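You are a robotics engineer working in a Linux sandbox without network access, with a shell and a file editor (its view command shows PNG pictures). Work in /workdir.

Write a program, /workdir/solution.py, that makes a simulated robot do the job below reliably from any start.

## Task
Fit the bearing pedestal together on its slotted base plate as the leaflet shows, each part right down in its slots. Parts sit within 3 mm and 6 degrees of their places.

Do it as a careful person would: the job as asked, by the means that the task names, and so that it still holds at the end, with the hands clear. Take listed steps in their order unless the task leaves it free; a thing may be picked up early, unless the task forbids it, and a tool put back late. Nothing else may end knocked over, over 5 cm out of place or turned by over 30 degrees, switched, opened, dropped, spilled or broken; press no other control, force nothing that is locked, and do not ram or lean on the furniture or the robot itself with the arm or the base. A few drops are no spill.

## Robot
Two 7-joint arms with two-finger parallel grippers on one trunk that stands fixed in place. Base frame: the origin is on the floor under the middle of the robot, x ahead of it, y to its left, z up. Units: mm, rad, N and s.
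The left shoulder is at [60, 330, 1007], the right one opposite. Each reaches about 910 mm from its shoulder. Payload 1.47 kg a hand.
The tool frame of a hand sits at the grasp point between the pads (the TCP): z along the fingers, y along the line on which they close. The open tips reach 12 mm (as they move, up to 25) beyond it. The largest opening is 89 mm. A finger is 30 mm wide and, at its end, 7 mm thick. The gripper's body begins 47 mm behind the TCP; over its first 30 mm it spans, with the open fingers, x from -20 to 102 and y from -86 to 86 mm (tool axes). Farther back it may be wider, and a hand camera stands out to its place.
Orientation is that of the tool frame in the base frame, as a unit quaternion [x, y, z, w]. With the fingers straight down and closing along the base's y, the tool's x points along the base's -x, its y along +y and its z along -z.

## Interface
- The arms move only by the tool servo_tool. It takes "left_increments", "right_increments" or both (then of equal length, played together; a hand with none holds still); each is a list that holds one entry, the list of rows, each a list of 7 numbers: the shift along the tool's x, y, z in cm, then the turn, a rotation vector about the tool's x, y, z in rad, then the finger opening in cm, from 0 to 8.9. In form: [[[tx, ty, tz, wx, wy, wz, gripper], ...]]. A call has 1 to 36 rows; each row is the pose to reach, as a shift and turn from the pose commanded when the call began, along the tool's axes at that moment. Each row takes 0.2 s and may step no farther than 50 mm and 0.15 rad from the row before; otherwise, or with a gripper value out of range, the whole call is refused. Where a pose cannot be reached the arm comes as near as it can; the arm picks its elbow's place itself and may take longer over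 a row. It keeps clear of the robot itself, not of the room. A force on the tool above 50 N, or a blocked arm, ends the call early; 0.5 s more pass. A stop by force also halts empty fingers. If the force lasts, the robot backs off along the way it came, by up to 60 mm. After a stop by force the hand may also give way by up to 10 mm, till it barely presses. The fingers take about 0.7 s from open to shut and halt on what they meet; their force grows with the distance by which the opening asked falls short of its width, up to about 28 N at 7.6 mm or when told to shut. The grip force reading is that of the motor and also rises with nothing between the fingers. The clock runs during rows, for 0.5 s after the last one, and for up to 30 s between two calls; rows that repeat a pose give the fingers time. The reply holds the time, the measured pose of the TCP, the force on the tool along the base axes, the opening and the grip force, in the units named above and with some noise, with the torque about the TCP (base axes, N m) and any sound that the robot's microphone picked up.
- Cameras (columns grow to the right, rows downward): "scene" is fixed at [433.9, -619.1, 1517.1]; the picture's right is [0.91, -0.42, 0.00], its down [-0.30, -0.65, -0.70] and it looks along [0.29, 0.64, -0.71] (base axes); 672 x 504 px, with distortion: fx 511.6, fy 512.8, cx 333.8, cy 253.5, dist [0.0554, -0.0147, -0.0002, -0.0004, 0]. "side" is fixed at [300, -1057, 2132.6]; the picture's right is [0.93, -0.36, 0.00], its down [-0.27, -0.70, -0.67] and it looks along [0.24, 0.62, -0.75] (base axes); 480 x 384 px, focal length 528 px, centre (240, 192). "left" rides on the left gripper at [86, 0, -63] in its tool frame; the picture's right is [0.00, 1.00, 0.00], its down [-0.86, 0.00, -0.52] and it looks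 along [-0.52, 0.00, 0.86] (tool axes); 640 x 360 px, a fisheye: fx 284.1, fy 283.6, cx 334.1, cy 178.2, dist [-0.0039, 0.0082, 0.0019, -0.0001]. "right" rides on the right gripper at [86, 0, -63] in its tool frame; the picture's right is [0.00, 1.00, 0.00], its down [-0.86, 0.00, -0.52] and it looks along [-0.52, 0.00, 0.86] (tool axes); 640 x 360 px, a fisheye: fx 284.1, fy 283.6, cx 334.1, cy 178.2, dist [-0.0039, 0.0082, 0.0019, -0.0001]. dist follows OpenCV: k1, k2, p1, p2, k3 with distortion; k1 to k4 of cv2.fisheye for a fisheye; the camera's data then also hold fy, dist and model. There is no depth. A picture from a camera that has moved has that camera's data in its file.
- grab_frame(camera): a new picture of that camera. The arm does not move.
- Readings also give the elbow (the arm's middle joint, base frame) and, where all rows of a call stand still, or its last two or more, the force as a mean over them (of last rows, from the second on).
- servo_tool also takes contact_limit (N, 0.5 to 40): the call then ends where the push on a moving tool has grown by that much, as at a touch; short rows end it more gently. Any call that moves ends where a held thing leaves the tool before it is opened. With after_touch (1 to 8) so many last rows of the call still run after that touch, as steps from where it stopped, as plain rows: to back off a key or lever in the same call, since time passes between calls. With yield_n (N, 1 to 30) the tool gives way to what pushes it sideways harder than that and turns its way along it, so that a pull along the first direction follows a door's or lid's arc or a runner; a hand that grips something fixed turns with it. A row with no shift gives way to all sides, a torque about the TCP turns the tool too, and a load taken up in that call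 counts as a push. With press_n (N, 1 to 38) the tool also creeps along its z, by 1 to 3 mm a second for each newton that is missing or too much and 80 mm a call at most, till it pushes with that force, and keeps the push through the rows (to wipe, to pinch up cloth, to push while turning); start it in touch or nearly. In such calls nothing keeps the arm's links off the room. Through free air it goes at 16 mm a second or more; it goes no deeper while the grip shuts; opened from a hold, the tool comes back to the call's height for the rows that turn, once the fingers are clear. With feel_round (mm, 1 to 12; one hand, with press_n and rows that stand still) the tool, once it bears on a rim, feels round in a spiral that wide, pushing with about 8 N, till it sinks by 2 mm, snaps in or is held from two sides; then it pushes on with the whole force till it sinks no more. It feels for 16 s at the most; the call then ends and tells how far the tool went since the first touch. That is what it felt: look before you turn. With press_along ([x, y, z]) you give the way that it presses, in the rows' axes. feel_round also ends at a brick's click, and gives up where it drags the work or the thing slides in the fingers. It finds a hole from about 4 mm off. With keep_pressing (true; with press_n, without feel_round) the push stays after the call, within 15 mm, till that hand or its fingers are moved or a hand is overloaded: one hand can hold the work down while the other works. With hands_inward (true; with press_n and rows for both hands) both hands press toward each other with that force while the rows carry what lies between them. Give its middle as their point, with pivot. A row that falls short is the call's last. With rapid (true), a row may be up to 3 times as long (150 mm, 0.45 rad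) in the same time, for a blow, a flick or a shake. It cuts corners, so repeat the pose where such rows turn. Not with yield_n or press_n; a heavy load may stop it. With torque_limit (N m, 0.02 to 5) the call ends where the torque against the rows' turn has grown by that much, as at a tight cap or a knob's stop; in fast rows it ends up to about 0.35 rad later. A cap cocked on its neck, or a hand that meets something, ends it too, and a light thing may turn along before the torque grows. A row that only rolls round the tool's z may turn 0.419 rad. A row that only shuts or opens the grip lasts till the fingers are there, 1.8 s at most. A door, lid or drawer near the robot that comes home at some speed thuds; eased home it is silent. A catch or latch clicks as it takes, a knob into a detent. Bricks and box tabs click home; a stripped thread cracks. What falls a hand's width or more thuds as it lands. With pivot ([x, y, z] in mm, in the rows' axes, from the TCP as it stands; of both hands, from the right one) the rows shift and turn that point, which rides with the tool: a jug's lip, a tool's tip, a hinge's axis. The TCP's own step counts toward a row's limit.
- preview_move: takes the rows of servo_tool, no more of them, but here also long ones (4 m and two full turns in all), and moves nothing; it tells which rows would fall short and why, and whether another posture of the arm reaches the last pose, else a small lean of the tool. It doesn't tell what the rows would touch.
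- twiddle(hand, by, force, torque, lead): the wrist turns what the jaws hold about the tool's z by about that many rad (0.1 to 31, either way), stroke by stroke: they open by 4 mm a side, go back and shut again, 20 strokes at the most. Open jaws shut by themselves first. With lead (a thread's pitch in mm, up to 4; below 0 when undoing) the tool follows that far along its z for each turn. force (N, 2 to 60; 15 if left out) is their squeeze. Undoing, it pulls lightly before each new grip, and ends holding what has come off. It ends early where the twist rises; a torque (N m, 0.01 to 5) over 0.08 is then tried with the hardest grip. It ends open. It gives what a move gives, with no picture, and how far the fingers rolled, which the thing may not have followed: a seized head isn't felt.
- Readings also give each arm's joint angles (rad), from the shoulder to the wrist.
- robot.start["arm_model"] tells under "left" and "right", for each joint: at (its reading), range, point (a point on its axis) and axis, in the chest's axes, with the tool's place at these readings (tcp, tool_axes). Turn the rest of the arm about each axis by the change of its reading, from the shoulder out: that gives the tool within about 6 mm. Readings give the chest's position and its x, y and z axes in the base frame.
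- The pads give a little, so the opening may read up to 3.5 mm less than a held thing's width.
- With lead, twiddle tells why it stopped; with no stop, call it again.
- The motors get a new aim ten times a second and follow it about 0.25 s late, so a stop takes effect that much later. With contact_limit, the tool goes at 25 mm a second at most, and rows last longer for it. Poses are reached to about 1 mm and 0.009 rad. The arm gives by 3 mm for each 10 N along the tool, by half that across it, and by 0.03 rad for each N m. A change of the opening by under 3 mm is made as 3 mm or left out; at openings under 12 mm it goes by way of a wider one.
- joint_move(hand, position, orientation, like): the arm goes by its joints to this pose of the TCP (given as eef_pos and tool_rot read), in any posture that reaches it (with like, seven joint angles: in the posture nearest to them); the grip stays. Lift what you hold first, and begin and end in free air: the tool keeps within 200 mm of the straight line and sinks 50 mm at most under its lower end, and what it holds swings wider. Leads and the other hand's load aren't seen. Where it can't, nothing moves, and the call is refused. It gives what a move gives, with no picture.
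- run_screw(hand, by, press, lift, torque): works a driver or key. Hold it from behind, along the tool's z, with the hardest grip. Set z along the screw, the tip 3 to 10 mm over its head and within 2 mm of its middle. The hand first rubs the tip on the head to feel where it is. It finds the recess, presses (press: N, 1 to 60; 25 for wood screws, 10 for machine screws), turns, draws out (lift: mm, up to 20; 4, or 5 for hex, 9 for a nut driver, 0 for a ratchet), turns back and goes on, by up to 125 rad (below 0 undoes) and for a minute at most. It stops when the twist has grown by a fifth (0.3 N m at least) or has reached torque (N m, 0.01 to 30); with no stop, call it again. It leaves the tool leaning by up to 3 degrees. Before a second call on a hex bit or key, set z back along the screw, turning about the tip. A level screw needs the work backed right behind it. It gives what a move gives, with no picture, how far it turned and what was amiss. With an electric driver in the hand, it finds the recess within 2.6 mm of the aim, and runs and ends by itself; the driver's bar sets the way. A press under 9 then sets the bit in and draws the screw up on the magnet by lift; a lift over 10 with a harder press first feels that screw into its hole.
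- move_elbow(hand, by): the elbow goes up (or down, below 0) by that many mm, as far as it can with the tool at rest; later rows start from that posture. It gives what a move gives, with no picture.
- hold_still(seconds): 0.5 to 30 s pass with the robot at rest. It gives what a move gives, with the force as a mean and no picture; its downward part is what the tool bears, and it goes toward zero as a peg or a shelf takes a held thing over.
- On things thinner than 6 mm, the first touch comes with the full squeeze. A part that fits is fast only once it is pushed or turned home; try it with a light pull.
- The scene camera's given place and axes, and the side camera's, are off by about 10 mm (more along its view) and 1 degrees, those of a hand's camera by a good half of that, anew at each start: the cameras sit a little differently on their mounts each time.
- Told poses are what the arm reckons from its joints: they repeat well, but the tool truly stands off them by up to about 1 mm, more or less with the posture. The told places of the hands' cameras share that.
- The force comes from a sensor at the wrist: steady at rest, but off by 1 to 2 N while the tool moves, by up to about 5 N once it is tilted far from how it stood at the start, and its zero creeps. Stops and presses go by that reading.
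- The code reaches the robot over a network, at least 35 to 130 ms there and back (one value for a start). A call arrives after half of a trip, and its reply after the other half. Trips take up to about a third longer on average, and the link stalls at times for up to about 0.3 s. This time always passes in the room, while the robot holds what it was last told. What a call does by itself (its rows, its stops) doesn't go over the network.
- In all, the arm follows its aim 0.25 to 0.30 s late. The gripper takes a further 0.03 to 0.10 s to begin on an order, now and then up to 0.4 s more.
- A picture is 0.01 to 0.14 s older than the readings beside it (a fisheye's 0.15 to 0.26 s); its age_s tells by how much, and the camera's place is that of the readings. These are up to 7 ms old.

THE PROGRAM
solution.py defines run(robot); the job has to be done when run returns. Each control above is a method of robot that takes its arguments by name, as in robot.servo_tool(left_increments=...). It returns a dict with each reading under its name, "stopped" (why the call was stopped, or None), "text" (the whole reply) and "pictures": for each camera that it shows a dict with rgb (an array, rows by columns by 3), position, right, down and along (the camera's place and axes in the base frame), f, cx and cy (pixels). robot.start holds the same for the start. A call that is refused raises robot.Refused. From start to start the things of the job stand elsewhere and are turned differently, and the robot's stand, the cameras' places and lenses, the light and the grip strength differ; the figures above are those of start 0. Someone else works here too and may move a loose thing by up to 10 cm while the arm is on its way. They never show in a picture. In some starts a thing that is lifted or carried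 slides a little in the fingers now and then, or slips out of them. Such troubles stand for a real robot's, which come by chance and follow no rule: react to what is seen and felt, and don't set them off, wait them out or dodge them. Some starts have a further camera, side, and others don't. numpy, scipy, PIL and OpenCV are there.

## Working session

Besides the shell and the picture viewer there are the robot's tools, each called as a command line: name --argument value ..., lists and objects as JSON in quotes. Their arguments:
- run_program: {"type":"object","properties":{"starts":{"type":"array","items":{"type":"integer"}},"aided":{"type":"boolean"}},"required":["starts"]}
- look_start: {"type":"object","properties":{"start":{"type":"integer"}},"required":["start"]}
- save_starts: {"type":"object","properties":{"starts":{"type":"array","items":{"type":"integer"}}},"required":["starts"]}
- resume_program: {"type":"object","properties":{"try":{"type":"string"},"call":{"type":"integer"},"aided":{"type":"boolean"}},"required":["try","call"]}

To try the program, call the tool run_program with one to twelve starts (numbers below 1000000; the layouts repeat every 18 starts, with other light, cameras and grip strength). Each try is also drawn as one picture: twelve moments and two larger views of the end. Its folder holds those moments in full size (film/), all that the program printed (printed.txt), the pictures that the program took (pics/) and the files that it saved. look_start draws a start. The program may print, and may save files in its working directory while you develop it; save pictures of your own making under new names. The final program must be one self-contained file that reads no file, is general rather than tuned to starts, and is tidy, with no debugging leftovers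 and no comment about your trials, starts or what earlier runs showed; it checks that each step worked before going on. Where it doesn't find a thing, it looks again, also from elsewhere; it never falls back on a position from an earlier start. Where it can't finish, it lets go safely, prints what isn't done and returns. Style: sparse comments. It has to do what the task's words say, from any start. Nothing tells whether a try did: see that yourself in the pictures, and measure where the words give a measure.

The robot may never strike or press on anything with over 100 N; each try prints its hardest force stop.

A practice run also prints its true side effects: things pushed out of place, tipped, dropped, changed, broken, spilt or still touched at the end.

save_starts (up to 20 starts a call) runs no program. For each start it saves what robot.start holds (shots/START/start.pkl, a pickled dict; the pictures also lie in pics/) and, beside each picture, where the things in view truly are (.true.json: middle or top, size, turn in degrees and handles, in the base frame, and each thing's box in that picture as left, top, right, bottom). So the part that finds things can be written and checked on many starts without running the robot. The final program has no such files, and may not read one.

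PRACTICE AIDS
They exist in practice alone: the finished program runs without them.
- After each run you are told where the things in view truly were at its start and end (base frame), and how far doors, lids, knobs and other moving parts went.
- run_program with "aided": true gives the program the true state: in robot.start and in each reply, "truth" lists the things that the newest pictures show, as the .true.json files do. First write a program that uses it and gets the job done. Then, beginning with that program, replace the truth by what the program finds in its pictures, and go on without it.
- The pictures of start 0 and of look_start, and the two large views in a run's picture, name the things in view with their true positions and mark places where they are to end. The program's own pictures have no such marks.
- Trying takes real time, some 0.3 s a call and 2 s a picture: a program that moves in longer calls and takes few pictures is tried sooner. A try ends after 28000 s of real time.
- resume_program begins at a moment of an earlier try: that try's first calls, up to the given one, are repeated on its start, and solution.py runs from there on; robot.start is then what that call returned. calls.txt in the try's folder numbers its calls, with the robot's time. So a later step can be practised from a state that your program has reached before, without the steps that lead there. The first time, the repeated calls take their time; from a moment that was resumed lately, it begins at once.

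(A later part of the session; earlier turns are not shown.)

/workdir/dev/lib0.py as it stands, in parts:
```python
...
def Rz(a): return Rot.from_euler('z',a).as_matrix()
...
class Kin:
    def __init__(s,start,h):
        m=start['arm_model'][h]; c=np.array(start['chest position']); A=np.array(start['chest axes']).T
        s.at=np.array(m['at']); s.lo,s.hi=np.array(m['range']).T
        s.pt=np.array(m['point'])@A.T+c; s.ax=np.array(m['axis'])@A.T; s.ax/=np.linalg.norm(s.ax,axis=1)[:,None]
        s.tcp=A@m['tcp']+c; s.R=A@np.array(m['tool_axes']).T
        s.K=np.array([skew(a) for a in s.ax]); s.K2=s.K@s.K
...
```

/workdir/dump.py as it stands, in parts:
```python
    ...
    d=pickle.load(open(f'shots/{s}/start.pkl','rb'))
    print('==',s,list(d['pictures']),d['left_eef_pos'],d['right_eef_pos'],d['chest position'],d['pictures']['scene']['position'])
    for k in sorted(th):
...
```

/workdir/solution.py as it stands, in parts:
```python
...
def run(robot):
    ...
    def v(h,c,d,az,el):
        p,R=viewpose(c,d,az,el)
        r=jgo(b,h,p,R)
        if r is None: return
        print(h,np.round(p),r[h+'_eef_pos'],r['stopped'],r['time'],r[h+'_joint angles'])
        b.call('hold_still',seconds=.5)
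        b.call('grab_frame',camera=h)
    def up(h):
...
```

View /workdir/pics/s.png

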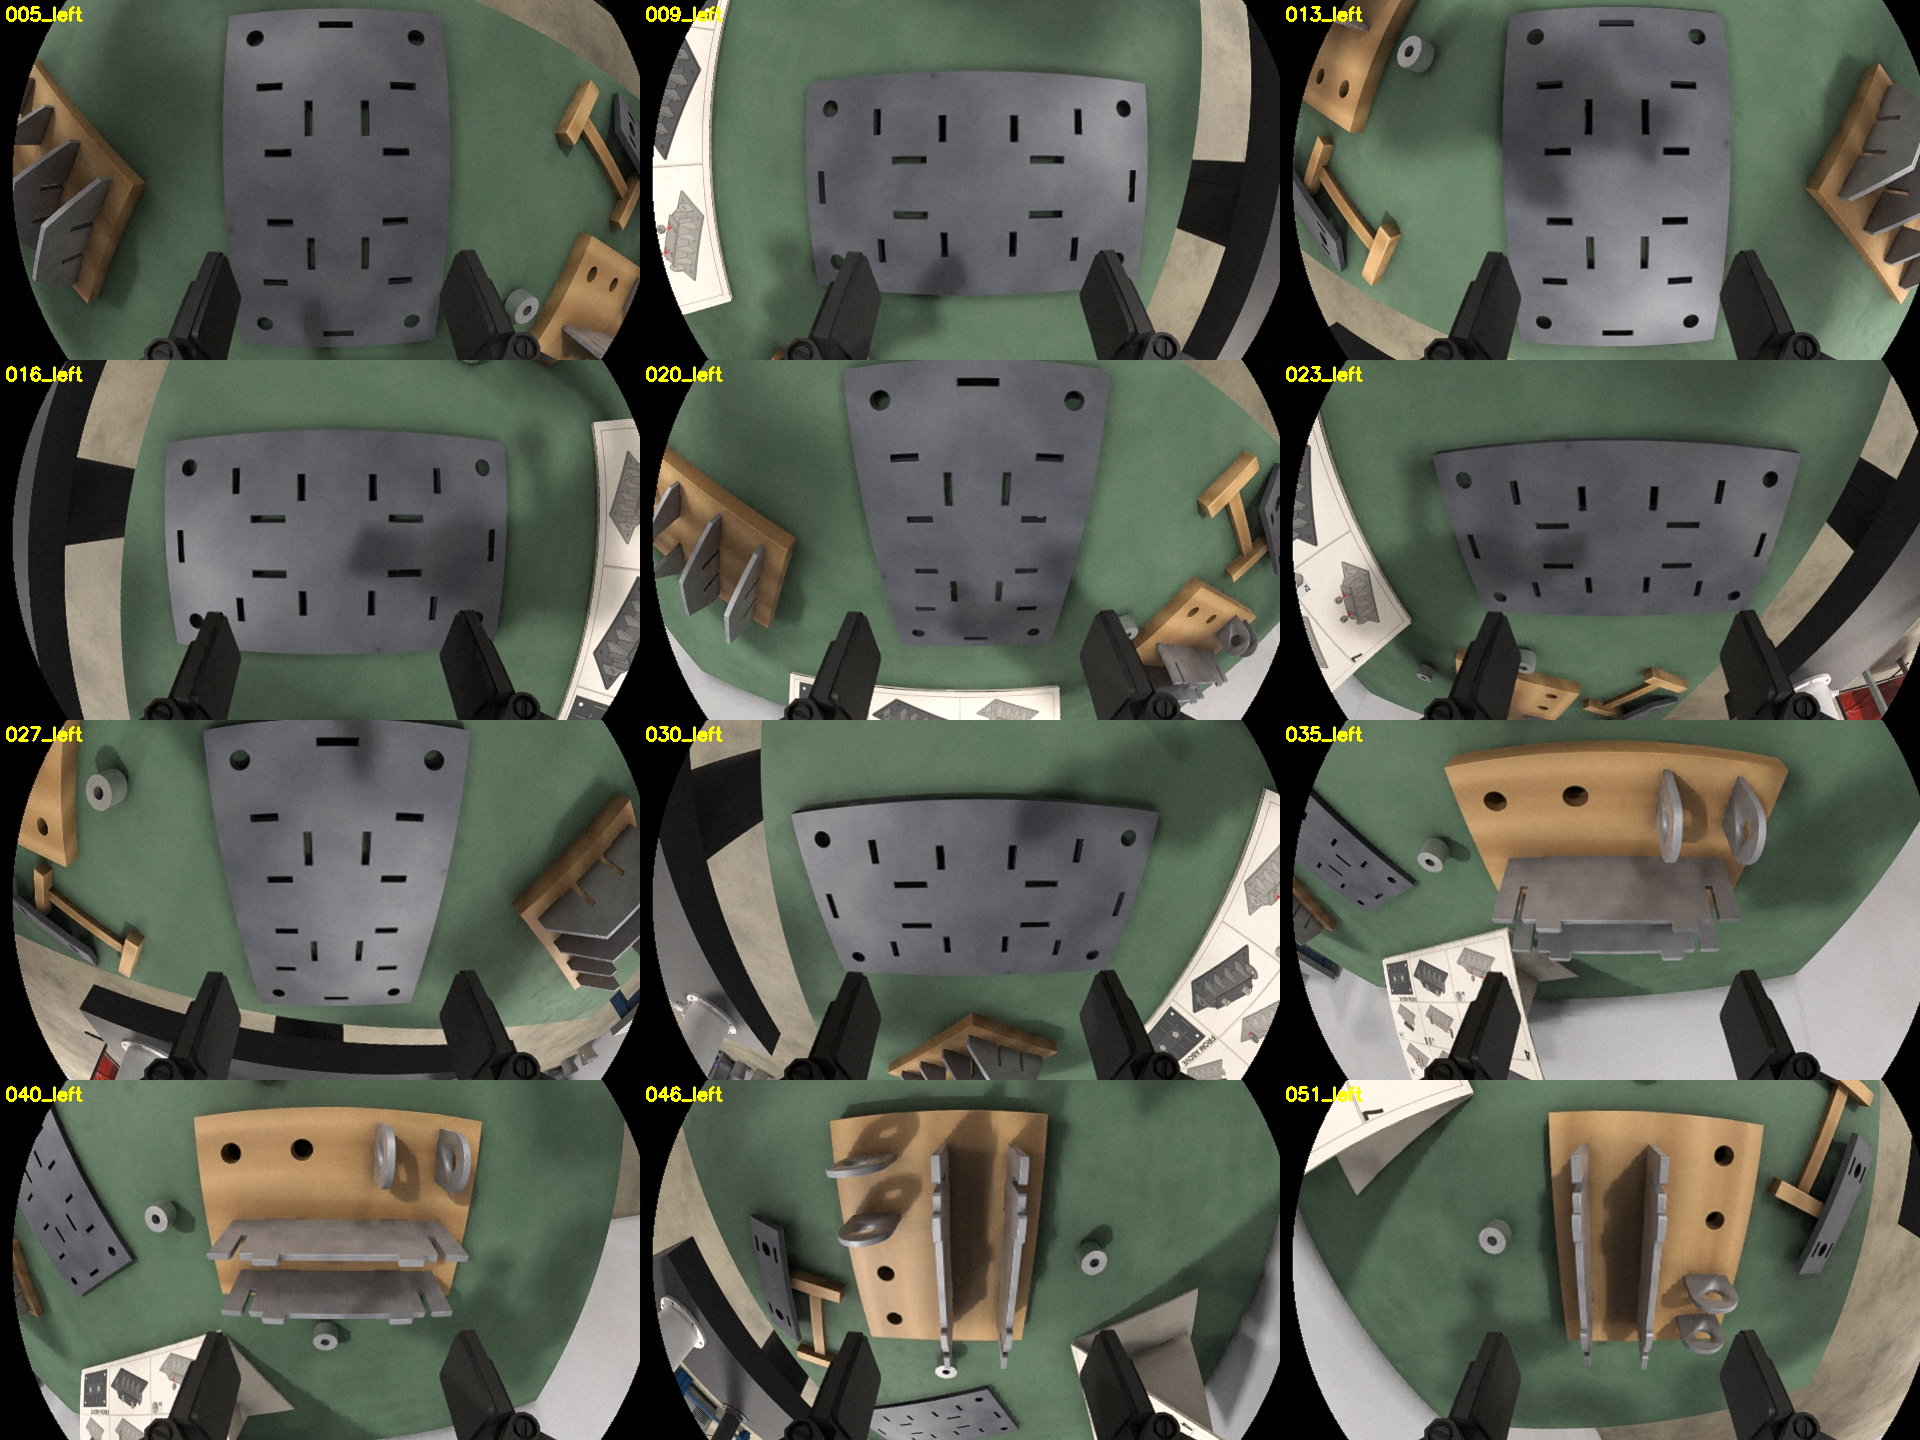

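View /workdir/pics/s2.png

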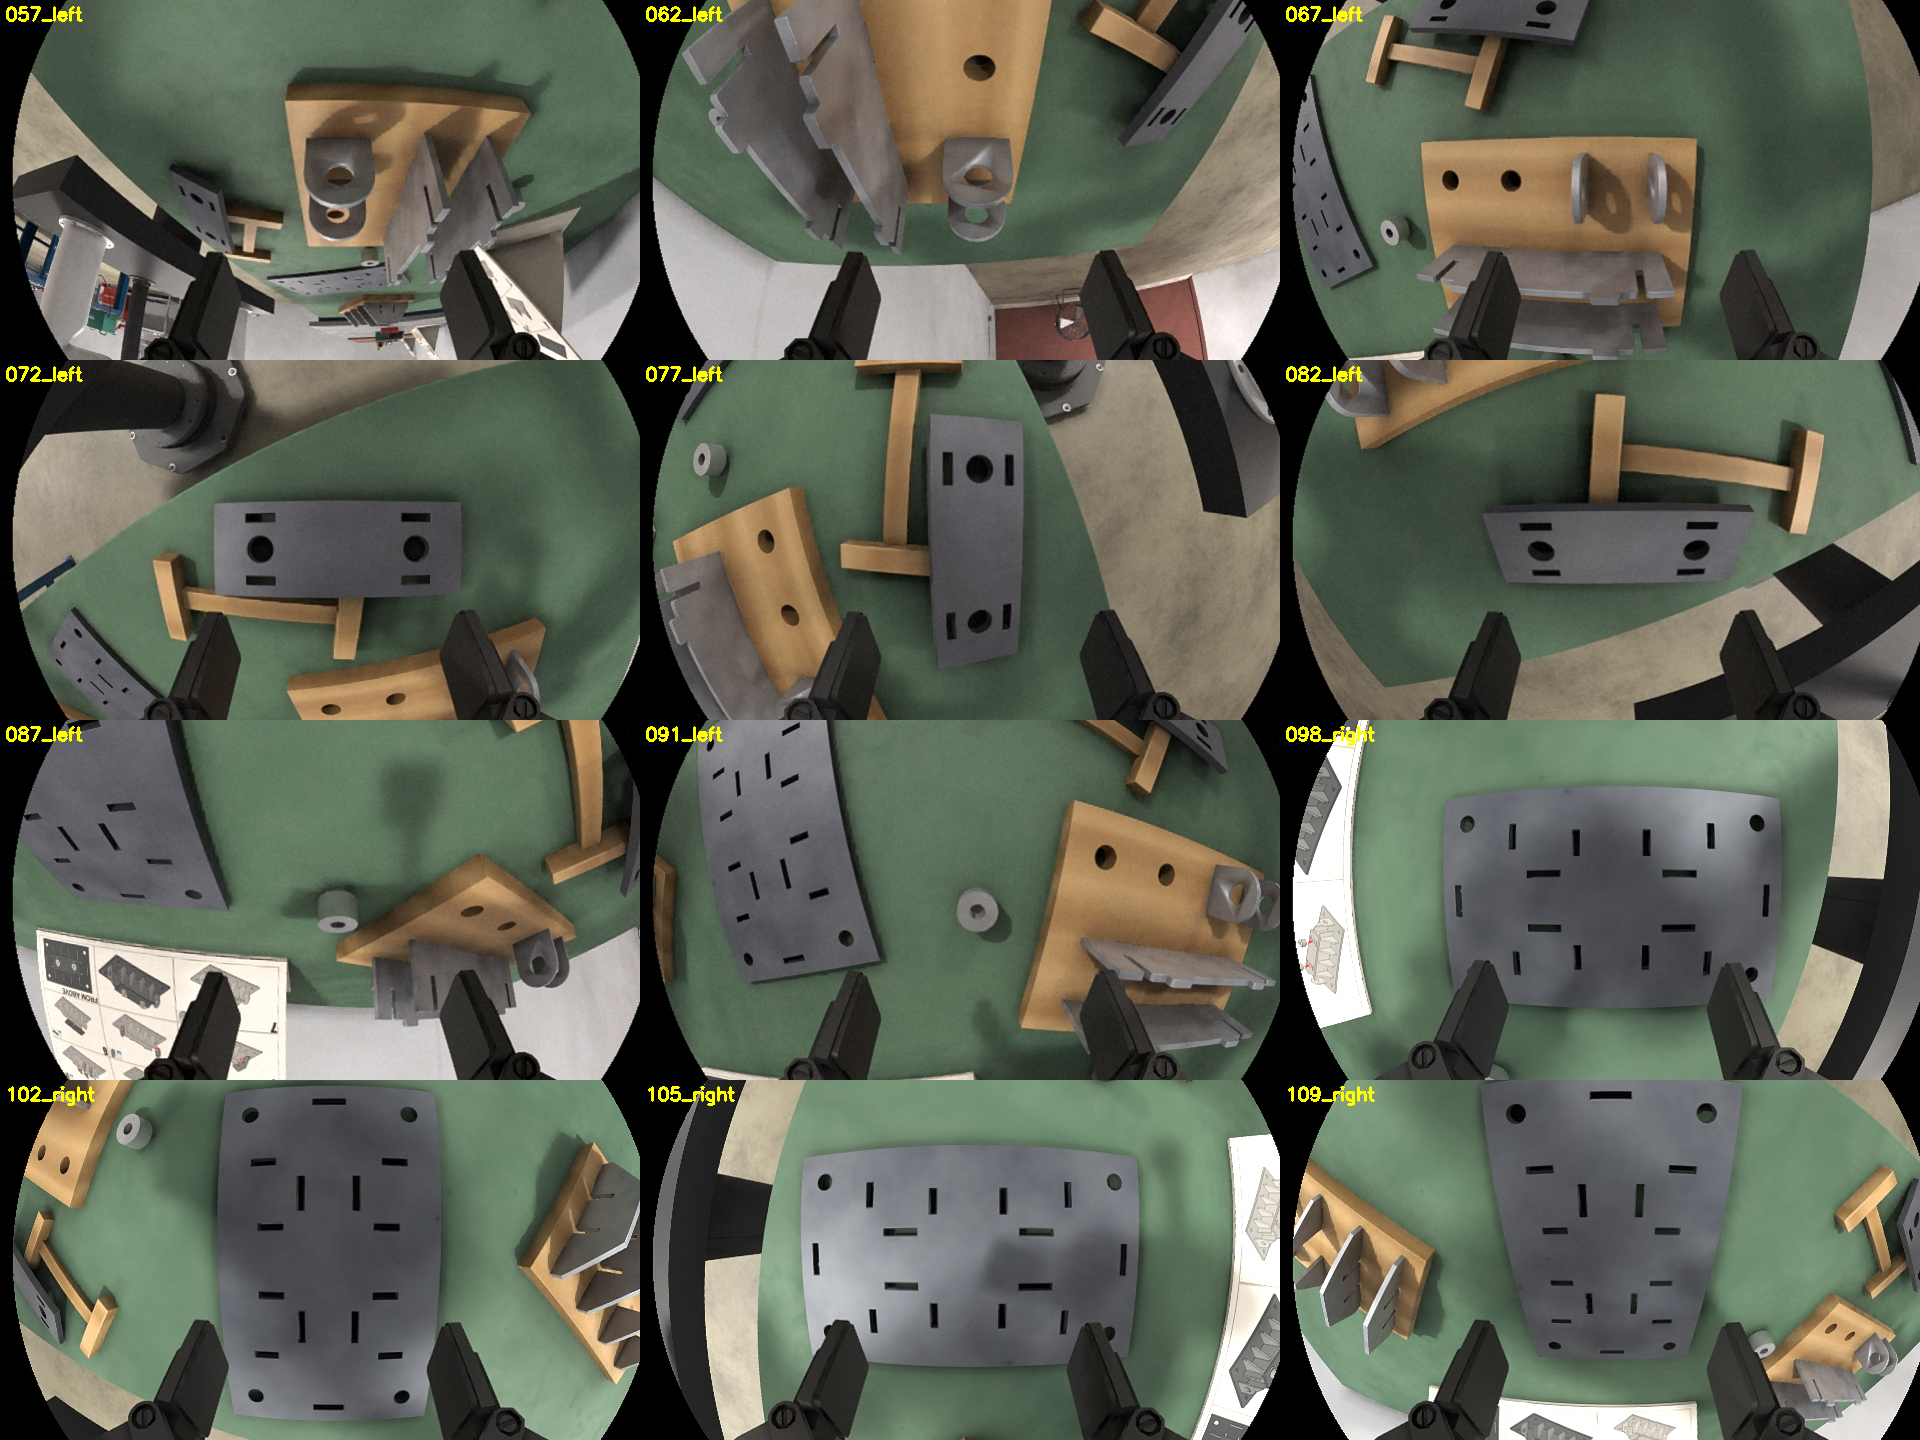

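View /workdir/pics/s3.png

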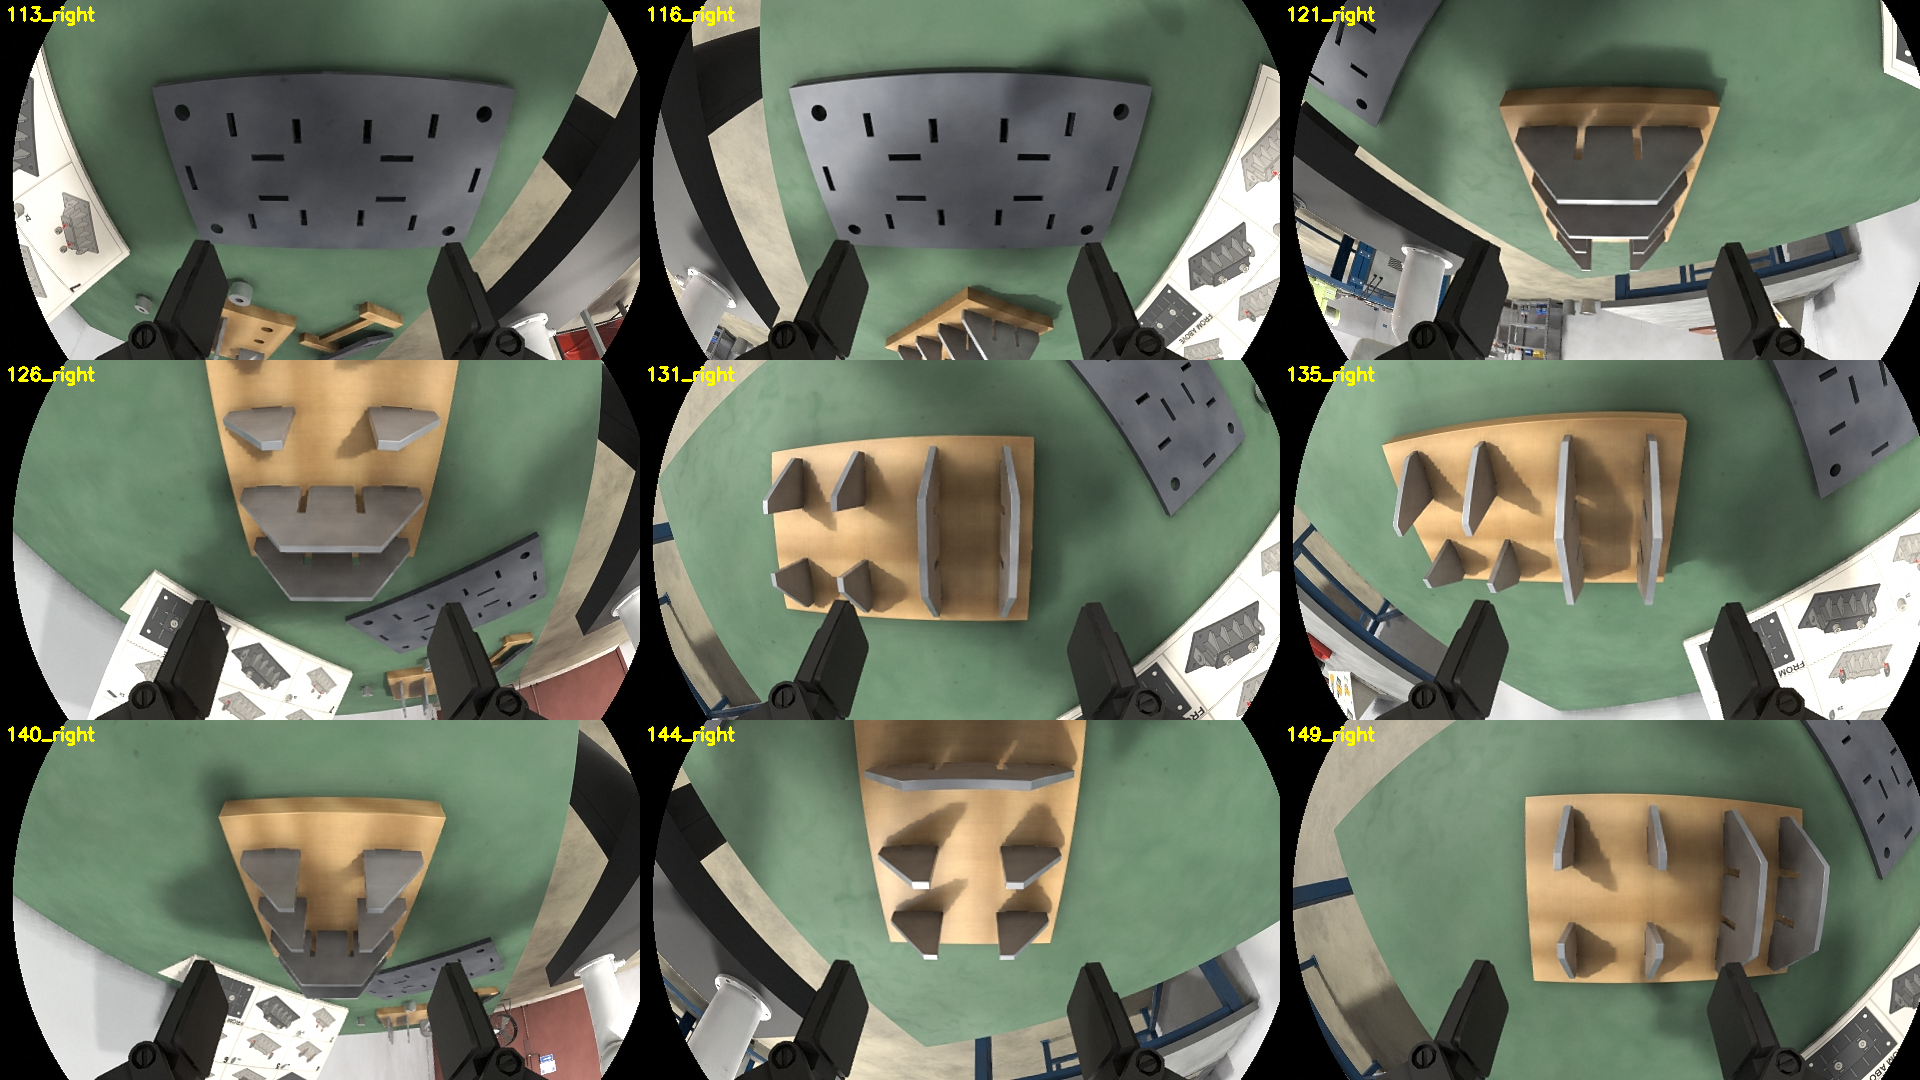

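```bash
cd /workdir; cat > dev/v0.py <<'E'
exec(open('/workdir/dev/lib0.py').read())
from scipy.optimize import least_squares
from scipy import ndimage as ndi
def loadviews(path):
    st,log=pickle.load(open(path,'rb')); V=[]
    for n,k,r in log:
        if n=='grab_frame':
            h=k['camera']; c=dict(r['pictures'][h]); c['hand']=h; c['r']=r; V.append(c)
    return st,V
def campose(c,x=np.zeros(6)):
    R=np.c_[c['right'],c['down'],c['along']]; u,_,vt=np.linalg.svd(R); R=u@vt
    return np.array(c['position'])+R@x[:3],R@Rot.from_rotvec(x[3:6]).as_matrix()
def proj(c,P,x=np.zeros(6)):
    t,R=campose(c,x); Q=(P-t)@R; r=np.hypot(Q[...,0],Q[...,1])+1e-9; th=np.arctan2(r,Q[...,2]); k=c['dist']; t2=th*th
    d=th*(1+t2*(k[0]+t2*(k[1]+t2*(k[2]+t2*k[3]))))/r
    return np.stack([c['f']*d*Q[...,0]+c['cx'],c['fy']*d*Q[...,1]+c['cy']],-1)
def ortho(c,o,a,b,w,h,s=4,x=np.zeros(6)):
    U,W=np.meshgrid((np.arange(int(w*s))+.5)/s-w/2,h/2-(np.arange(int(h*s))+.5)/s)
    uv=proj(c,np.array(o)+U[...,None]*a+W[...,None]*b,x).astype(np.float32)
    return cv2.remap(c['rgb'],uv[...,0],uv[...,1],cv2.INTER_CUBIC)
def grid(im,w,h,s,step=10):
    im=np.ascontiguousarray(im)
    for u in range(-int(w/2//step)*step,int(w/2)+1,step):
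        X=int((u+w/2)*s); cv2.line(im,(X,0),(X,12),(255,255,0),1); cv2.putText(im,str(u),(X-8,24),0,.35,(255,255,0),1)
        for v in range(-int(h/2//step)*step,int(h/2)+1,step):
            Y=int((h/2-v)*s); cv2.circle(im,(X,Y),1,(255,0,0),-1); 
            if u==0: cv2.putText(im,str(v),(2,Y+3),0,.35,(255,255,0),1)
    return im
def save(n,im): cv2.imwrite('/workdir/pics/'+n+'.png',np.ascontiguousarray(im[...,::-1]))
E
python3 - <<'E'
exec(open('/workdir/dev/v0.py').read())
st,V=loadviews('/workdir/runs/004_start17/log.pkl')
print(V[0]['r'].keys())
for h in('left','right'):
    a=[];w=[]
    for c in V:
        if c['hand']==h:
            r=c['r']; R=Rot.from_quat(r[h+'_tool_rot']).as_matrix(); t,Rc=campose(c)
            a.append(R.T@(t-r[h+'_eef_pos'])); w.append(R.T@Rc)
    print(np.mean(a,0),np.std(a,0),np.mean(w,0),np.std(w,0))
R=Rz(np.radians(13))
ims=[grid(ortho(V[i],[509,54,748],R[:,0],R[:,1],280,180,3),280,180,3,20) for i in(0,1,2,3)]
save('o',np.vstack([np.hstack(ims[:2]),np.hstack(ims[2:])]))
E
```

```text
dict_keys(['stopped', 'text', 'taken', 'truth', 'pictures'])Traceback (most recent call last):
  File "<stdin>", line 8, in <module>
KeyError: 'left_tool_rot'
```

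View /workdir/pics/o.png

```text
The path /workdir/pics/o.png does not exist. Please provide a valid path.
```

```bash
cd /workdir; python3 - <<'E'
s=open('dev/v0.py').read()
s=s.replace("    for n,k,r in log:\n","    last=st\n    for n,k,r in log:\n        if 'left_eef_pos' in r: last=r\n").replace("c['r']=r;","c['r']=last; c['g']=r;")
open('dev/v0.py','w').write(s)
E
python3 - <<'E'
exec(open('/workdir/dev/v0.py').read())
st,V=loadviews('/workdir/runs/004_start17/log.pkl')
print(V[0]['g']['text'],V[0]['g']['taken'])
for h in('left','right'):
    a=[];w=[]
    for c in V:
        if c['hand']==h:
            r=c['r']; R=Rot.from_quat(r[h+'_tool_rot']).as_matrix(); t,Rc=campose(c)
            a.append(R.T@(t-r[h+'_eef_pos'])); w.append(R.T@Rc)
    print(np.mean(a,0),np.std(a,0),np.mean(w,0),np.std(w,0))
R=Rz(np.radians(13))
ims=[grid(ortho(V[i],[509,54,748],R[:,0],R[:,1],280,180,3),280,180,3,20) for i in(0,1,2,3)]
save('o',np.vstack([np.hstack(ims[:2]),np.hstack(ims[2:])]))
E
```

```text
taken 
[ 86.09167198  -0.21164882 -63.42006771] [0.71431432 0.72816551 0.215085  ] [[ 1.34966293e-04 -8.55959638e-01 -5.17041476e-01]
 [ 9.99999289e-01  1.82211967e-04 -4.07740813e-05]
 [ 1.29418377e-04 -5.17041342e-01  8.55959471e-01]] [[6.92255734e-04 4.36326569e-04 7.22069135e-04]
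 [6.80262269e-07 7.76932285e-04 8.84675676e-04]
 [9.52342132e-04 7.22172601e-04 4.36349477e-04]]
[ 86.21588478  -0.09566047 -63.37923958] [0.26231234 0.30560158 0.22601287] [[ 1.80424160e-04 -8.55755267e-01 -5.17379727e-01]
 [ 9.99999442e-01  3.07081531e-04 -1.58944957e-04]
 [ 2.94927589e-04 -5.17379408e-01  8.55755414e-01]] [[6.97459362e-04 4.07960190e-04 6.74942865e-04]
 [4.57614254e-07 8.68651951e-04 4.92301485e-04]
 [7.14489195e-04 6.75045678e-04 4.08047960e-04]]
```

View /workdir/pics/o.png

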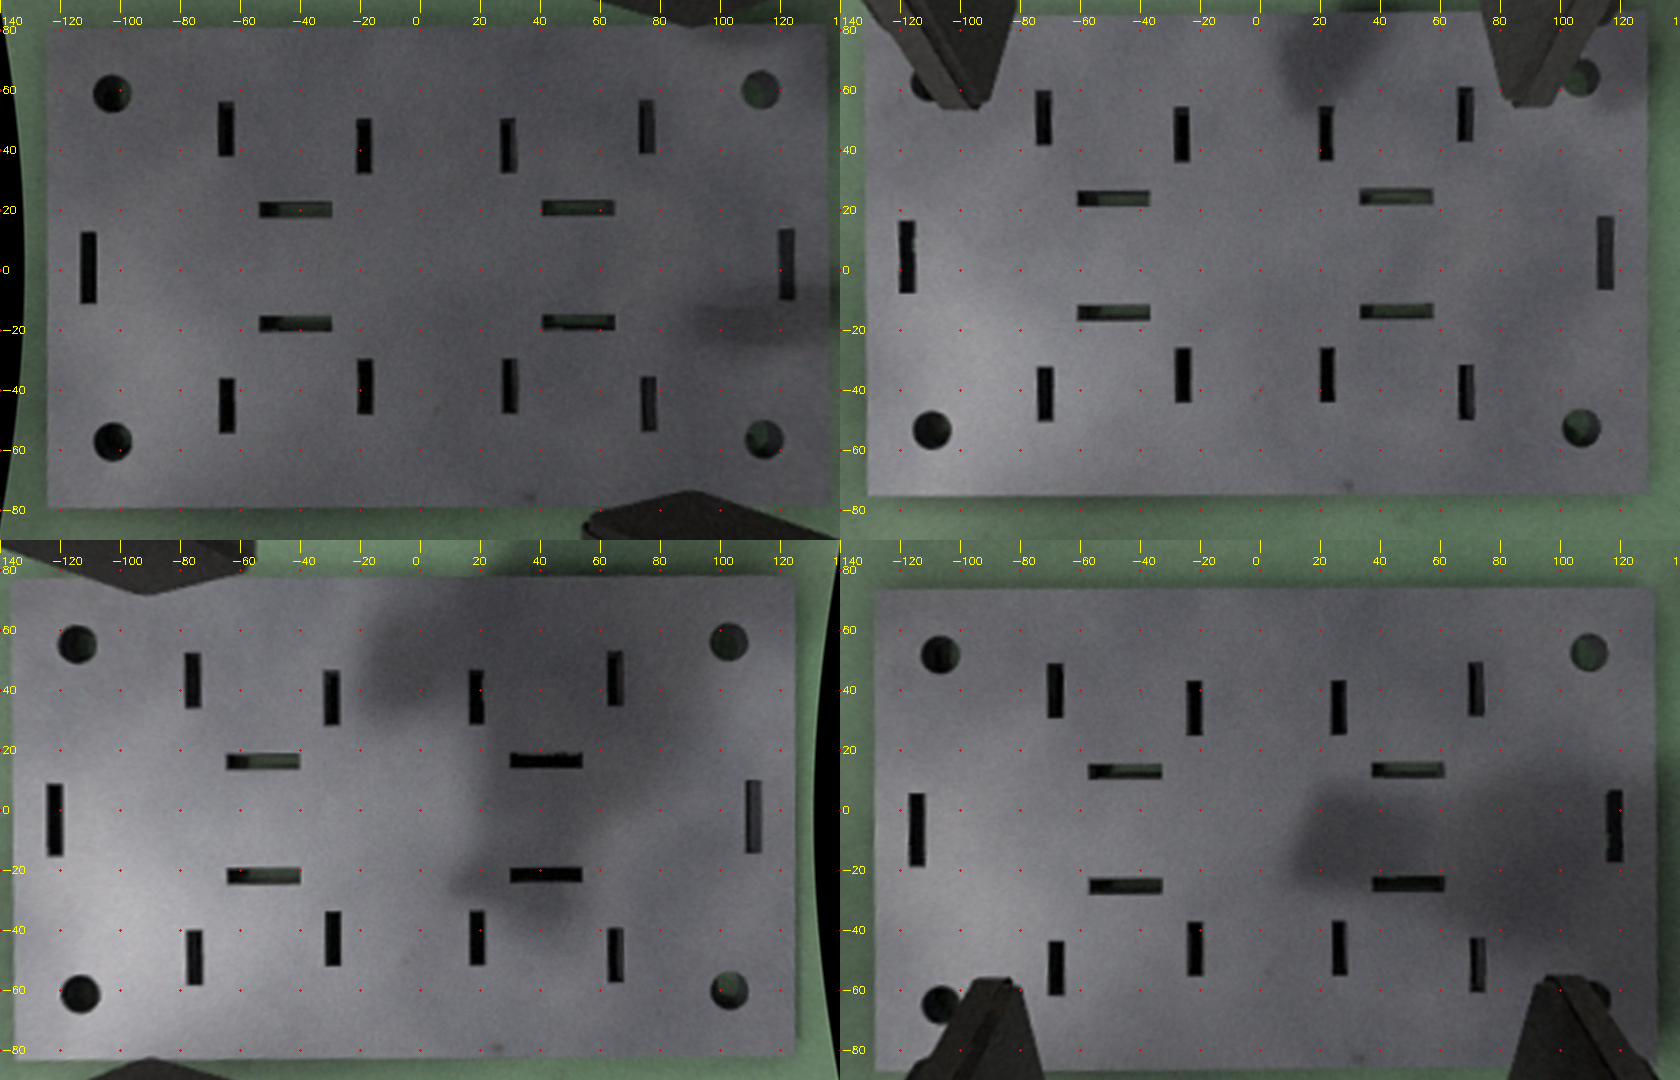

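```bash
cd /workdir; mkdir -p src; cat > src/a_geom.py <<'E'
import itertools

import cv2
import numpy as np
from scipy import ndimage
from scipy.spatial.transform import Rotation

X, Y, Z = np.eye(3)
HANDS = ("left", "right")


# ---------------------------------------------------------------- frames

def rot(axis, angle):
    return Rotation.from_rotvec(np.asarray(axis, float) * angle).as_matrix()


def frame(p=(0, 0, 0), R=np.eye(3)):
    T = np.eye(4)
    T[:3, :3], T[:3, 3] = R, p
    return T


def flat(x, y, z, yaw=0.0):
    return frame((x, y, z), rot(Z, yaw))


def inv(T):
    return frame(-T[:3, :3].T @ T[:3, 3], T[:3, :3].T)


def apply(T, points):
    return points @ T[:3, :3].T + T[:3, 3]


def shifted(T, d):
    return frame(T[:3, 3] + d, T[:3, :3])


def twist(v):
    return frame(v[:3], Rotation.from_rotvec(v[3:]).as_matrix())


def untwist(T):
    return np.r_[T[:3, 3], Rotation.from_matrix(T[:3, :3]).as_rotvec()]


def heading(T):
    return np.arctan2(T[1, 0], T[0, 0])


def unit(v):
    return v / (np.linalg.norm(v, axis=-1, keepdims=True) + 1e-12)


def square(R):
    u, _, vt = np.linalg.svd(R)
    return u @ vt


# ---------------------------------------------------------------- shapes

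def rect(x, y, dx, dy):
    return np.array([x, y]) + np.array([(-1, -1), (1, -1), (1, 1), (-1, 1)]) * [dx / 2, dy / 2]


def arc(x, y, r, n=24, start=0.0, end=None):
    a = np.linspace(start, 2 * np.pi if end is None else end, n, endpoint=end is not None)
    return np.c_[x + r * np.cos(a), y + r * np.sin(a)]


def mirrored(half):
    return np.array(list(half) + [(-x, y) for x, y in reversed(half)], float)


UPRIGHT = frame(R=rot(X, np.pi / 2))


class Prism:
    """An outline with holes, drawn out along its z from low to high; place sets it in its shape."""

    def __init__(self, outline, low, high, holes=(), place=np.eye(4)):
        self.low, self.high, self.place = low, high, place
        self.loops = []
        for i, loop in enumerate([outline, *holes]):
            loop = np.asarray(loop, float)
            turning = cv2.contourArea(loop.astype(np.float32), True)
            self.loops.append(loop if (turning > 0) == (i == 0) else loop[::-1])
        self.corner = self.loops[0].min(0) - 30
        size = np.ceil((self.loops[0].max(0) + 30 - self.corner) * 4).astype(int)
        solid = np.zeros(size[::-1], np.uint8)
        cv2.fillPoly(solid, [np.round((k - self.corner) * 64).astype(np.int32) for k in self.loops], 1, shift=4)
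        outside = cv2.distanceTransform(1 - solid, cv2.DIST_L2, 5)
        inside = cv2.distanceTransform(solid, cv2.DIST_L2, 5)
        self.field = (outside - inside + solid) / 4
        self.box = np.r_[self.loops[0].min(0), low], np.r_[self.loops[0].max(0), high]

    def distance(self, p):
        size = np.array(self.field.shape[::-1]) - 1
        cell = (p[..., :2] - self.corner) * 4
        kept = np.clip(cell, 0, size)
        i = (kept + 0.5).astype(int)
        across = self.field[i[..., 1], i[..., 0]] + np.abs(cell - kept).max(-1) / 4
        along = np.maximum(self.low - p[..., 2], p[..., 2] - self.high)
        return np.where((across > 0) & (along > 0), np.hypot(across, along), np.maximum(across, along))

    def hides(self, p, eye):
        d = eye - p
        d[np.abs(d) < 1e-6] = 1e-6
        a, b = (self.box[0] - p) / d, (self.box[1] - p) / d
        enter, leave = np.maximum(np.minimum(a, b).max(1), 0), np.minimum(np.maximum(a, b).min(1), 1)
        hit = leave > enter
        if hit.any():
            t = enter[hit, None] + (leave - enter)[hit, None] * np.linspace(0.01, 0.99, 20) ** 2
            hit[hit] = (self.distance(p[hit, None] + t[..., None] * d[hit, None]) < -0.05).any(1)
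        return hit

    def edges(self, step):
        """Rows of point, tangent, the two face normals and whether it only shows as an outline."""
        rows = []
        for loop in self.loops:
            ends = np.roll(loop, -1, 0)
            tangents = np.c_[unit(ends - loop), np.zeros(len(loop))]
            normals = np.cross(tangents, Z)
            for a, b, t, n, before in zip(loop, ends, tangents, normals, np.roll(normals, 1, 0)):
                count = max(1, int(np.linalg.norm(b - a) / step + 0.4))
                for s in (np.arange(count) + 0.5) / count:
                    rows.append([*(a + s * (b - a)), self.high, *t, *Z, *n, 0])
                    rows.append([*(a + s * (b - a)), self.low, *t, *-Z, *n, 0])
                count = max(1, int((self.high - self.low) / step + 0.4))
                for s in (np.arange(count) + 0.5) / count:
                    rows.append([*a, self.low + s * (self.high - self.low), *Z, *n, *before, n @ before > 0.9])
        rows = np.array(rows, float)
        rows[:, :12] = (rows[:, :12].reshape(-1, 4, 3) @ self.place[:3, :3].T).reshape(-1, 12)
        rows[:, :3] += self.place[:3, 3]
        return rows


class Shape:
    def __init__(self, *prisms, step=3.0):
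        self.prisms = prisms
        self.edges = np.vstack([p.edges(step) for p in prisms])
        self.points = self.edges[:, :3]
        self.radius = np.linalg.norm(self.points, axis=1).max() + step

    def distance(self, points):
        return np.min([p.distance(apply(inv(p.place), points)) for p in self.prisms], 0)

    def hides(self, points, eye):
        return np.any([p.hides(apply(inv(p.place), points), apply(inv(p.place), eye)) for p in self.prisms], 0)
E
cat > dev/cal1.py <<'E'
exec(open('/workdir/dev/v0.py').read())
exec(open('/workdir/src/a_geom.py').read())
def profile_edges(img,p,n,r):
    s=np.arange(-r-1,r+1.01,.5); t=np.c_[-n[:,1],n[:,0]]
    acc=0
    for o in(-1,0,1):
        q=(p[:,None]+s[None,:,None]*n[:,None]+o*t[:,None]).astype(np.float32)
        acc=acc+cv2.remap(img,q[...,0],q[...,1],cv2.INTER_CUBIC)/3
    g=np.linalg.norm(acc[:,2:]-acc[:,:-2],axis=2); s=s[1:-1]
    a,b,c=g[:,:-2],g[:,1:-1],g[:,2:]
    pk=(b>=a)&(b>c)
    off=s[1:-1]+.25*(a-c)/np.minimum(a-2*b+c,-1e-6)
    return off,np.where(pk,b,0)
def base_shape(d):
    wx,wy,wl,gx,gy,gl,rx,ry,rl,lx,ll,hx,hy,hr,sw,L,W=d
    H=[]
    for a in(1,-1):
        H.append(rect(a*lx,0,sw,ll))
        for b in(1,-1): H+=[rect(a*wx,b*wy,wl,sw),rect(a*gx,b*gy,sw,gl),rect(a*rx,b*ry,sw,rl),arc(a*hx,b*hy,hr,20)]
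    return Prism(rect(0,0,L,W),-8,0,H)
def measure(c,x,sh,T,r,others=()):
    t,R=campose(c,x); E=sh.edges; eye=apply(inv(T),t); v=unit(eye-E[:,:3])
    f1=(v*E[:,6:9]).sum(1); f2=(v*E[:,9:12]).sum(1)
    ok=((f1>0)|(f2>0))&((E[:,12]==0)|(f1*f2<0))
    i=np.where(ok)[0]; P=E[i,:3]+.4*(E[i,6:9]+E[i,9:12])
    hid=sh.hides(P,eye)
    for s2,T2 in others: hid|=s2.hides(apply(inv(T2)@T,P),apply(inv(T2),t))
    i=i[~hid]
    p=proj(c,apply(T,E[i,:3]),x); d=proj(c,apply(T,E[i,:3]+E[i,3:6]),x)-p; n=unit(np.c_[d[:,1],-d[:,0]])
    k=(p[:,0]>30)&(p[:,0]<610)&(p[:,1]>6)&(p[:,1]<354)&~((p[:,1]>235)&(((p[:,0]>110)&(p[:,0]<250))|((p[:,0]>420)&(p[:,0]<560))))
    i,p,n=i[k],p[k],n[k]
    off,g=profile_edges(np.sqrt(c['rgb'].astype(np.float32)+4),p,n,r)
    sc=g*np.exp(-.5*(off/(r*.6))**2); j=sc.argmax(1); a=np.arange(len(j))
    k=g[a,j]>.35
    return i[k],(p+n*off[a,j][:,None])[k],n[k],g[a,j][k]
if __name__=='__main__':
    st,V=loadviews('/workdir/runs/004_start17/log.pkl')
    d=np.array([47,19,24.5,24,40,18.5,70,46,18.5,116,24.5,108,58,6.5,5.5,260,160])
    sh=Shape(base_shape(d)); T=flat(509,54,748,np.radians(13))
    idx=list(range(8))+list(range(20,26)); XS={}
    for i in idx:
        c=V[i]; x=np.zeros(6)
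        best=None
        gm=cv2.GaussianBlur(c['rgb'].astype(np.float32).mean(2),(0,0),1.5)
        C=apply(T,np.array([[*l.mean(0),0] for l in sh.prisms[0].loops[1:]])); uv=proj(c,C)
        sc={(a,b):ndi.map_coordinates(gm,[uv[:,1]+b,uv[:,0]+a],order=1,mode='nearest').sum() for a in range(-16,17) for b in range(-16,17)}
        a,b=min(sc,key=sc.get); x[0]=-a*.7; x[1]=-b*.7
        for r in(4,3,2,2):
            ii,q,n,g=measure(c,x,sh,T,r); P=apply(T,sh.edges[ii,:3])
            s=least_squares(lambda x:((proj(c,P,x)-q)*n).sum(1),x,loss='cauchy',f_scale=.3,x_scale=[1,1,1,.005,.005,.005]); x=s.x
        XS[i]=x; print(i,c['hand'],len(ii),np.median(np.abs(s.fun)).round(3),x[:3].round(2),np.degrees(x[3:]).round(2))
    pickle.dump(XS,open('/workdir/dev/xs.pkl','wb'))
    # hand-eye
    for h in HANDS:
        I=[i for i in idx if V[i]['hand']==h]
        def f(z):
            o=[]
            for i in I:
                t,R=campose(V[i],z[:6]); t2,R2=campose(V[i],XS[i])
                Tb=frame(t,R)@inv(frame(t2,R2))@T
                e=untwist(inv(T@twist(z[6:]))@Tb); o.append(e*[1,1,1,150,150,150])
            return np.ravel(o)
        s=least_squares(f,np.zeros(12)); print(h,s.x[:3].round(2),np.degrees(s.x[3:6]).round(2),s.x[6:9].round(2),np.degrees(s.x[9:]).round(2)); print(s.fun.reshape(-1,6).round(2))
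E
python3 dev/cal1.py
```

```text
0 left 772 0.33 [-2.49 -4.6  -0.13] [0.3  0.36 0.31]
1 left 658 0.27 [-2.73 -4.42  0.01] [0.19 0.33 0.34]
2 left 768 0.334 [-3.91 -4.06  0.08] [0.25 0.35 0.27]
3 left 670 0.275 [-3.88 -5.42 -0.25] [0.21 0.42 0.33]
4 left 701 0.295 [-2.17 -5.33 -0.61] [0.15 0.23 0.18]
5 left 763 0.292 [-2.32 -4.75  0.34] [0.08 0.24 0.24]
6 left 726 0.323 [-3.72 -4.82  0.21] [0.17 0.29 0.24]
7 left 758 0.328 [-3.34 -5.68 -0.52] [0.15 0.23 0.26]
20 right 688 0.279 [ 2.23 -3.49 -2.89] [-0.5  -0.04 -0.19]
21 right 750 0.286 [ 4.28 -2.66 -3.02] [-0.11 -0.06 -0.17]
22 right 699 0.198 [ 4.43 -0.08 -2.56] [-0.06  0.1  -0.13]
23 right 716 0.254 [ 1.77 -0.84 -1.96] [-0.43  0.09 -0.15]
24 right 792 0.238 [ 2.71 -2.68 -3.09] [-0.43 -0.25 -0.32]
25 right 812 0.261 [ 4.66 -0.75 -2.29] [-0.25 -0.06 -0.16]
left [-3.41 -4.74 -0.44] [0.19 0.39 0.03] [ 0.43 -0.67  0.37] [-0.    0.01  0.27]
[[-0.25 -0.11 -0.03  0.03 -0.31  0.03]
 [ 0.    0.31  0.05  0.02  0.08  0.13]
 [ 0.11  0.01  0.11 -0.04  0.14 -0.05]
 [-0.02 -0.06 -0.11 -0.06  0.12  0.08]
 [ 0.02  0.03 -0.26  0.13  0.09 -0.14]
 [ 0.07 -0.1   0.04 -0.28 -0.01 -0.01]
 [-0.06 -0.04  0.17  0.1  -0.07 -0.09]
 [ 0.13 -0.04  0.03  0.1  -0.04  0.05]]
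right [ 2.93 -1.95 -2.11] [-0.3   0.08 -0.51] [-1.36  0.9  -0.71] [-0.16  0.12  0.34]
[[ 0.26  0.04 -0.01 -0.11 -0.08 -0.04]
 [-0.07 -0.03 -0.09  0.13  0.17  0.01]
 [-0.21  0.1   0.18 -0.21 -0.16  0.1 ]
 [-0.03  0.21 -0.08 -0.16  0.04 -0.14]
 [-0.09 -0.14  0.03  0.06  0.11  0.01]
 [ 0.14 -0.18 -0.03  0.29 -0.08  0.05]]
```

```bash
cd /workdir; cat > dev/cal2.py <<'E'
__name__='x'
exec(open('/workdir/dev/cal1.py').read())
st,V=loadviews('/workdir/runs/004_start17/log.pkl'); XS=pickle.load(open('/workdir/dev/xs.pkl','rb'))
d=np.array([47,19,24.5,24,40,18.5,70,46,18.5,116,24.5,108,58,6.5,5.5,260,160])
sh=Shape(base_shape(d)); T=flat(509,54,748,np.radians(13))
D=[]
for k in range(len(d)):
    e=d.copy(); e[k]+=.01; D.append((Shape(base_shape(e)).points-sh.points)/.01)
D=np.array(D)
import sys
for gam in(.5,1,2.2):
  rows=[];I=list(XS)
  for j,i in enumerate(I):
    c=dict(V[i]); c['rgb']=((c['rgb']/128.)**gam*11/gam/2)**2-4+0; x=XS[i]
    ii,q,n,g=measure(c,x,sh,T,2); k=sh.points[ii,2]>-.1; ii,q,n=ii[k],q[k],n[k]
    f=lambda P,x:((proj(c,apply(T,P),x)-q)*n).sum(1)
    r=f(sh.points[ii],x); J=np.zeros((len(r),len(d)+6*len(I)))
    for k in range(len(d)): J[:,k]=(f(sh.points[ii]+.01*D[k,ii],x)-r)/.01
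    for k in range(6): J[:,len(d)+6*j+k]=(f(sh.points[ii],x+1e-4*np.eye(6)[k])-r)/1e-4
    rows.append(np.c_[J,r])
  A=np.vstack(rows); J,r=A[:,:-1],A[:,-1]; w=np.ones(len(r)); pr=np.zeros(J.shape[1]); pr[11]=1e8
  for _ in range(10):
    z=np.linalg.solve(J.T@(J*w[:,None])+np.diag(pr),-J.T@(w*r)); e=r+J@z; w=1/(1+(e/.2)**2)
  print(gam,np.median(abs(e)).round(3),(d+z[:len(d)]).round(2))
E
python3 dev/cal2.py
cat > dev/o2.py <<'E'
__name__='x'
exec(open('/workdir/dev/cal1.py').read())
st,V=loadviews('/workdir/runs/004_start17/log.pkl')
XL=np.r_[-3.41,-4.74,-0.44,np.radians([0.19,0.39,0.03])]; XR=np.r_[2.93,-1.95,-2.11,np.radians([-0.3,0.08,-0.51])]
def pl(i,c,yaw,w,h,s=5):
    cam=V[i]; x=XL if cam['hand']=='left' else XR
    a=rot(Z,np.radians(yaw))[:,0]; n=np.cross(a,Z); c=np.array(c,float); 
    c=c+2.5*n*np.sign(n@(cam['position']-c))
    return grid(ortho(cam,c,a,Z,w,h,s,x),w,h,s)
A=np.vstack([pl(8,[615,395,788],-100,200,90,5),pl(26,[599,-150,788],-25,200,90,5),pl(27,[578,-197,788],-25,200,90,5)])
B=np.vstack([np.hstack([pl(12,[570,485,788],-10,70,90),pl(13,[561,435,788],-10,70,90)]),np.hstack([pl(30,[567,-325,788],-25,70,90),pl(30,[488,-288,788],155,70,90)]),np.hstack([pl(27,[592,-270,788],-25,70,90),pl(18,[576,234,758],-70,70,90)])])
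save('o',np.hstack([A,B]))
E
python3 dev/o2.py
```

```text
0.5 0.152 [ 47.02  19.06  23.96  24.12  40.    17.96  70.09  46.06  17.94 115.99
  23.78 108.    58.     6.3    4.86 259.78 159.8 ]
1 0.128 [ 47.    19.07  24.32  24.03  40.    18.27  70.03  46.03  18.25 116.01
  24.18 108.    57.99   6.45   5.24 259.73 159.73]
2.2 0.122 [ 47.    19.02  24.73  24.01  39.99  18.67  70.    45.99  18.66 116.02
  24.6  108.    58.     6.66   5.74 259.65 159.61]
```

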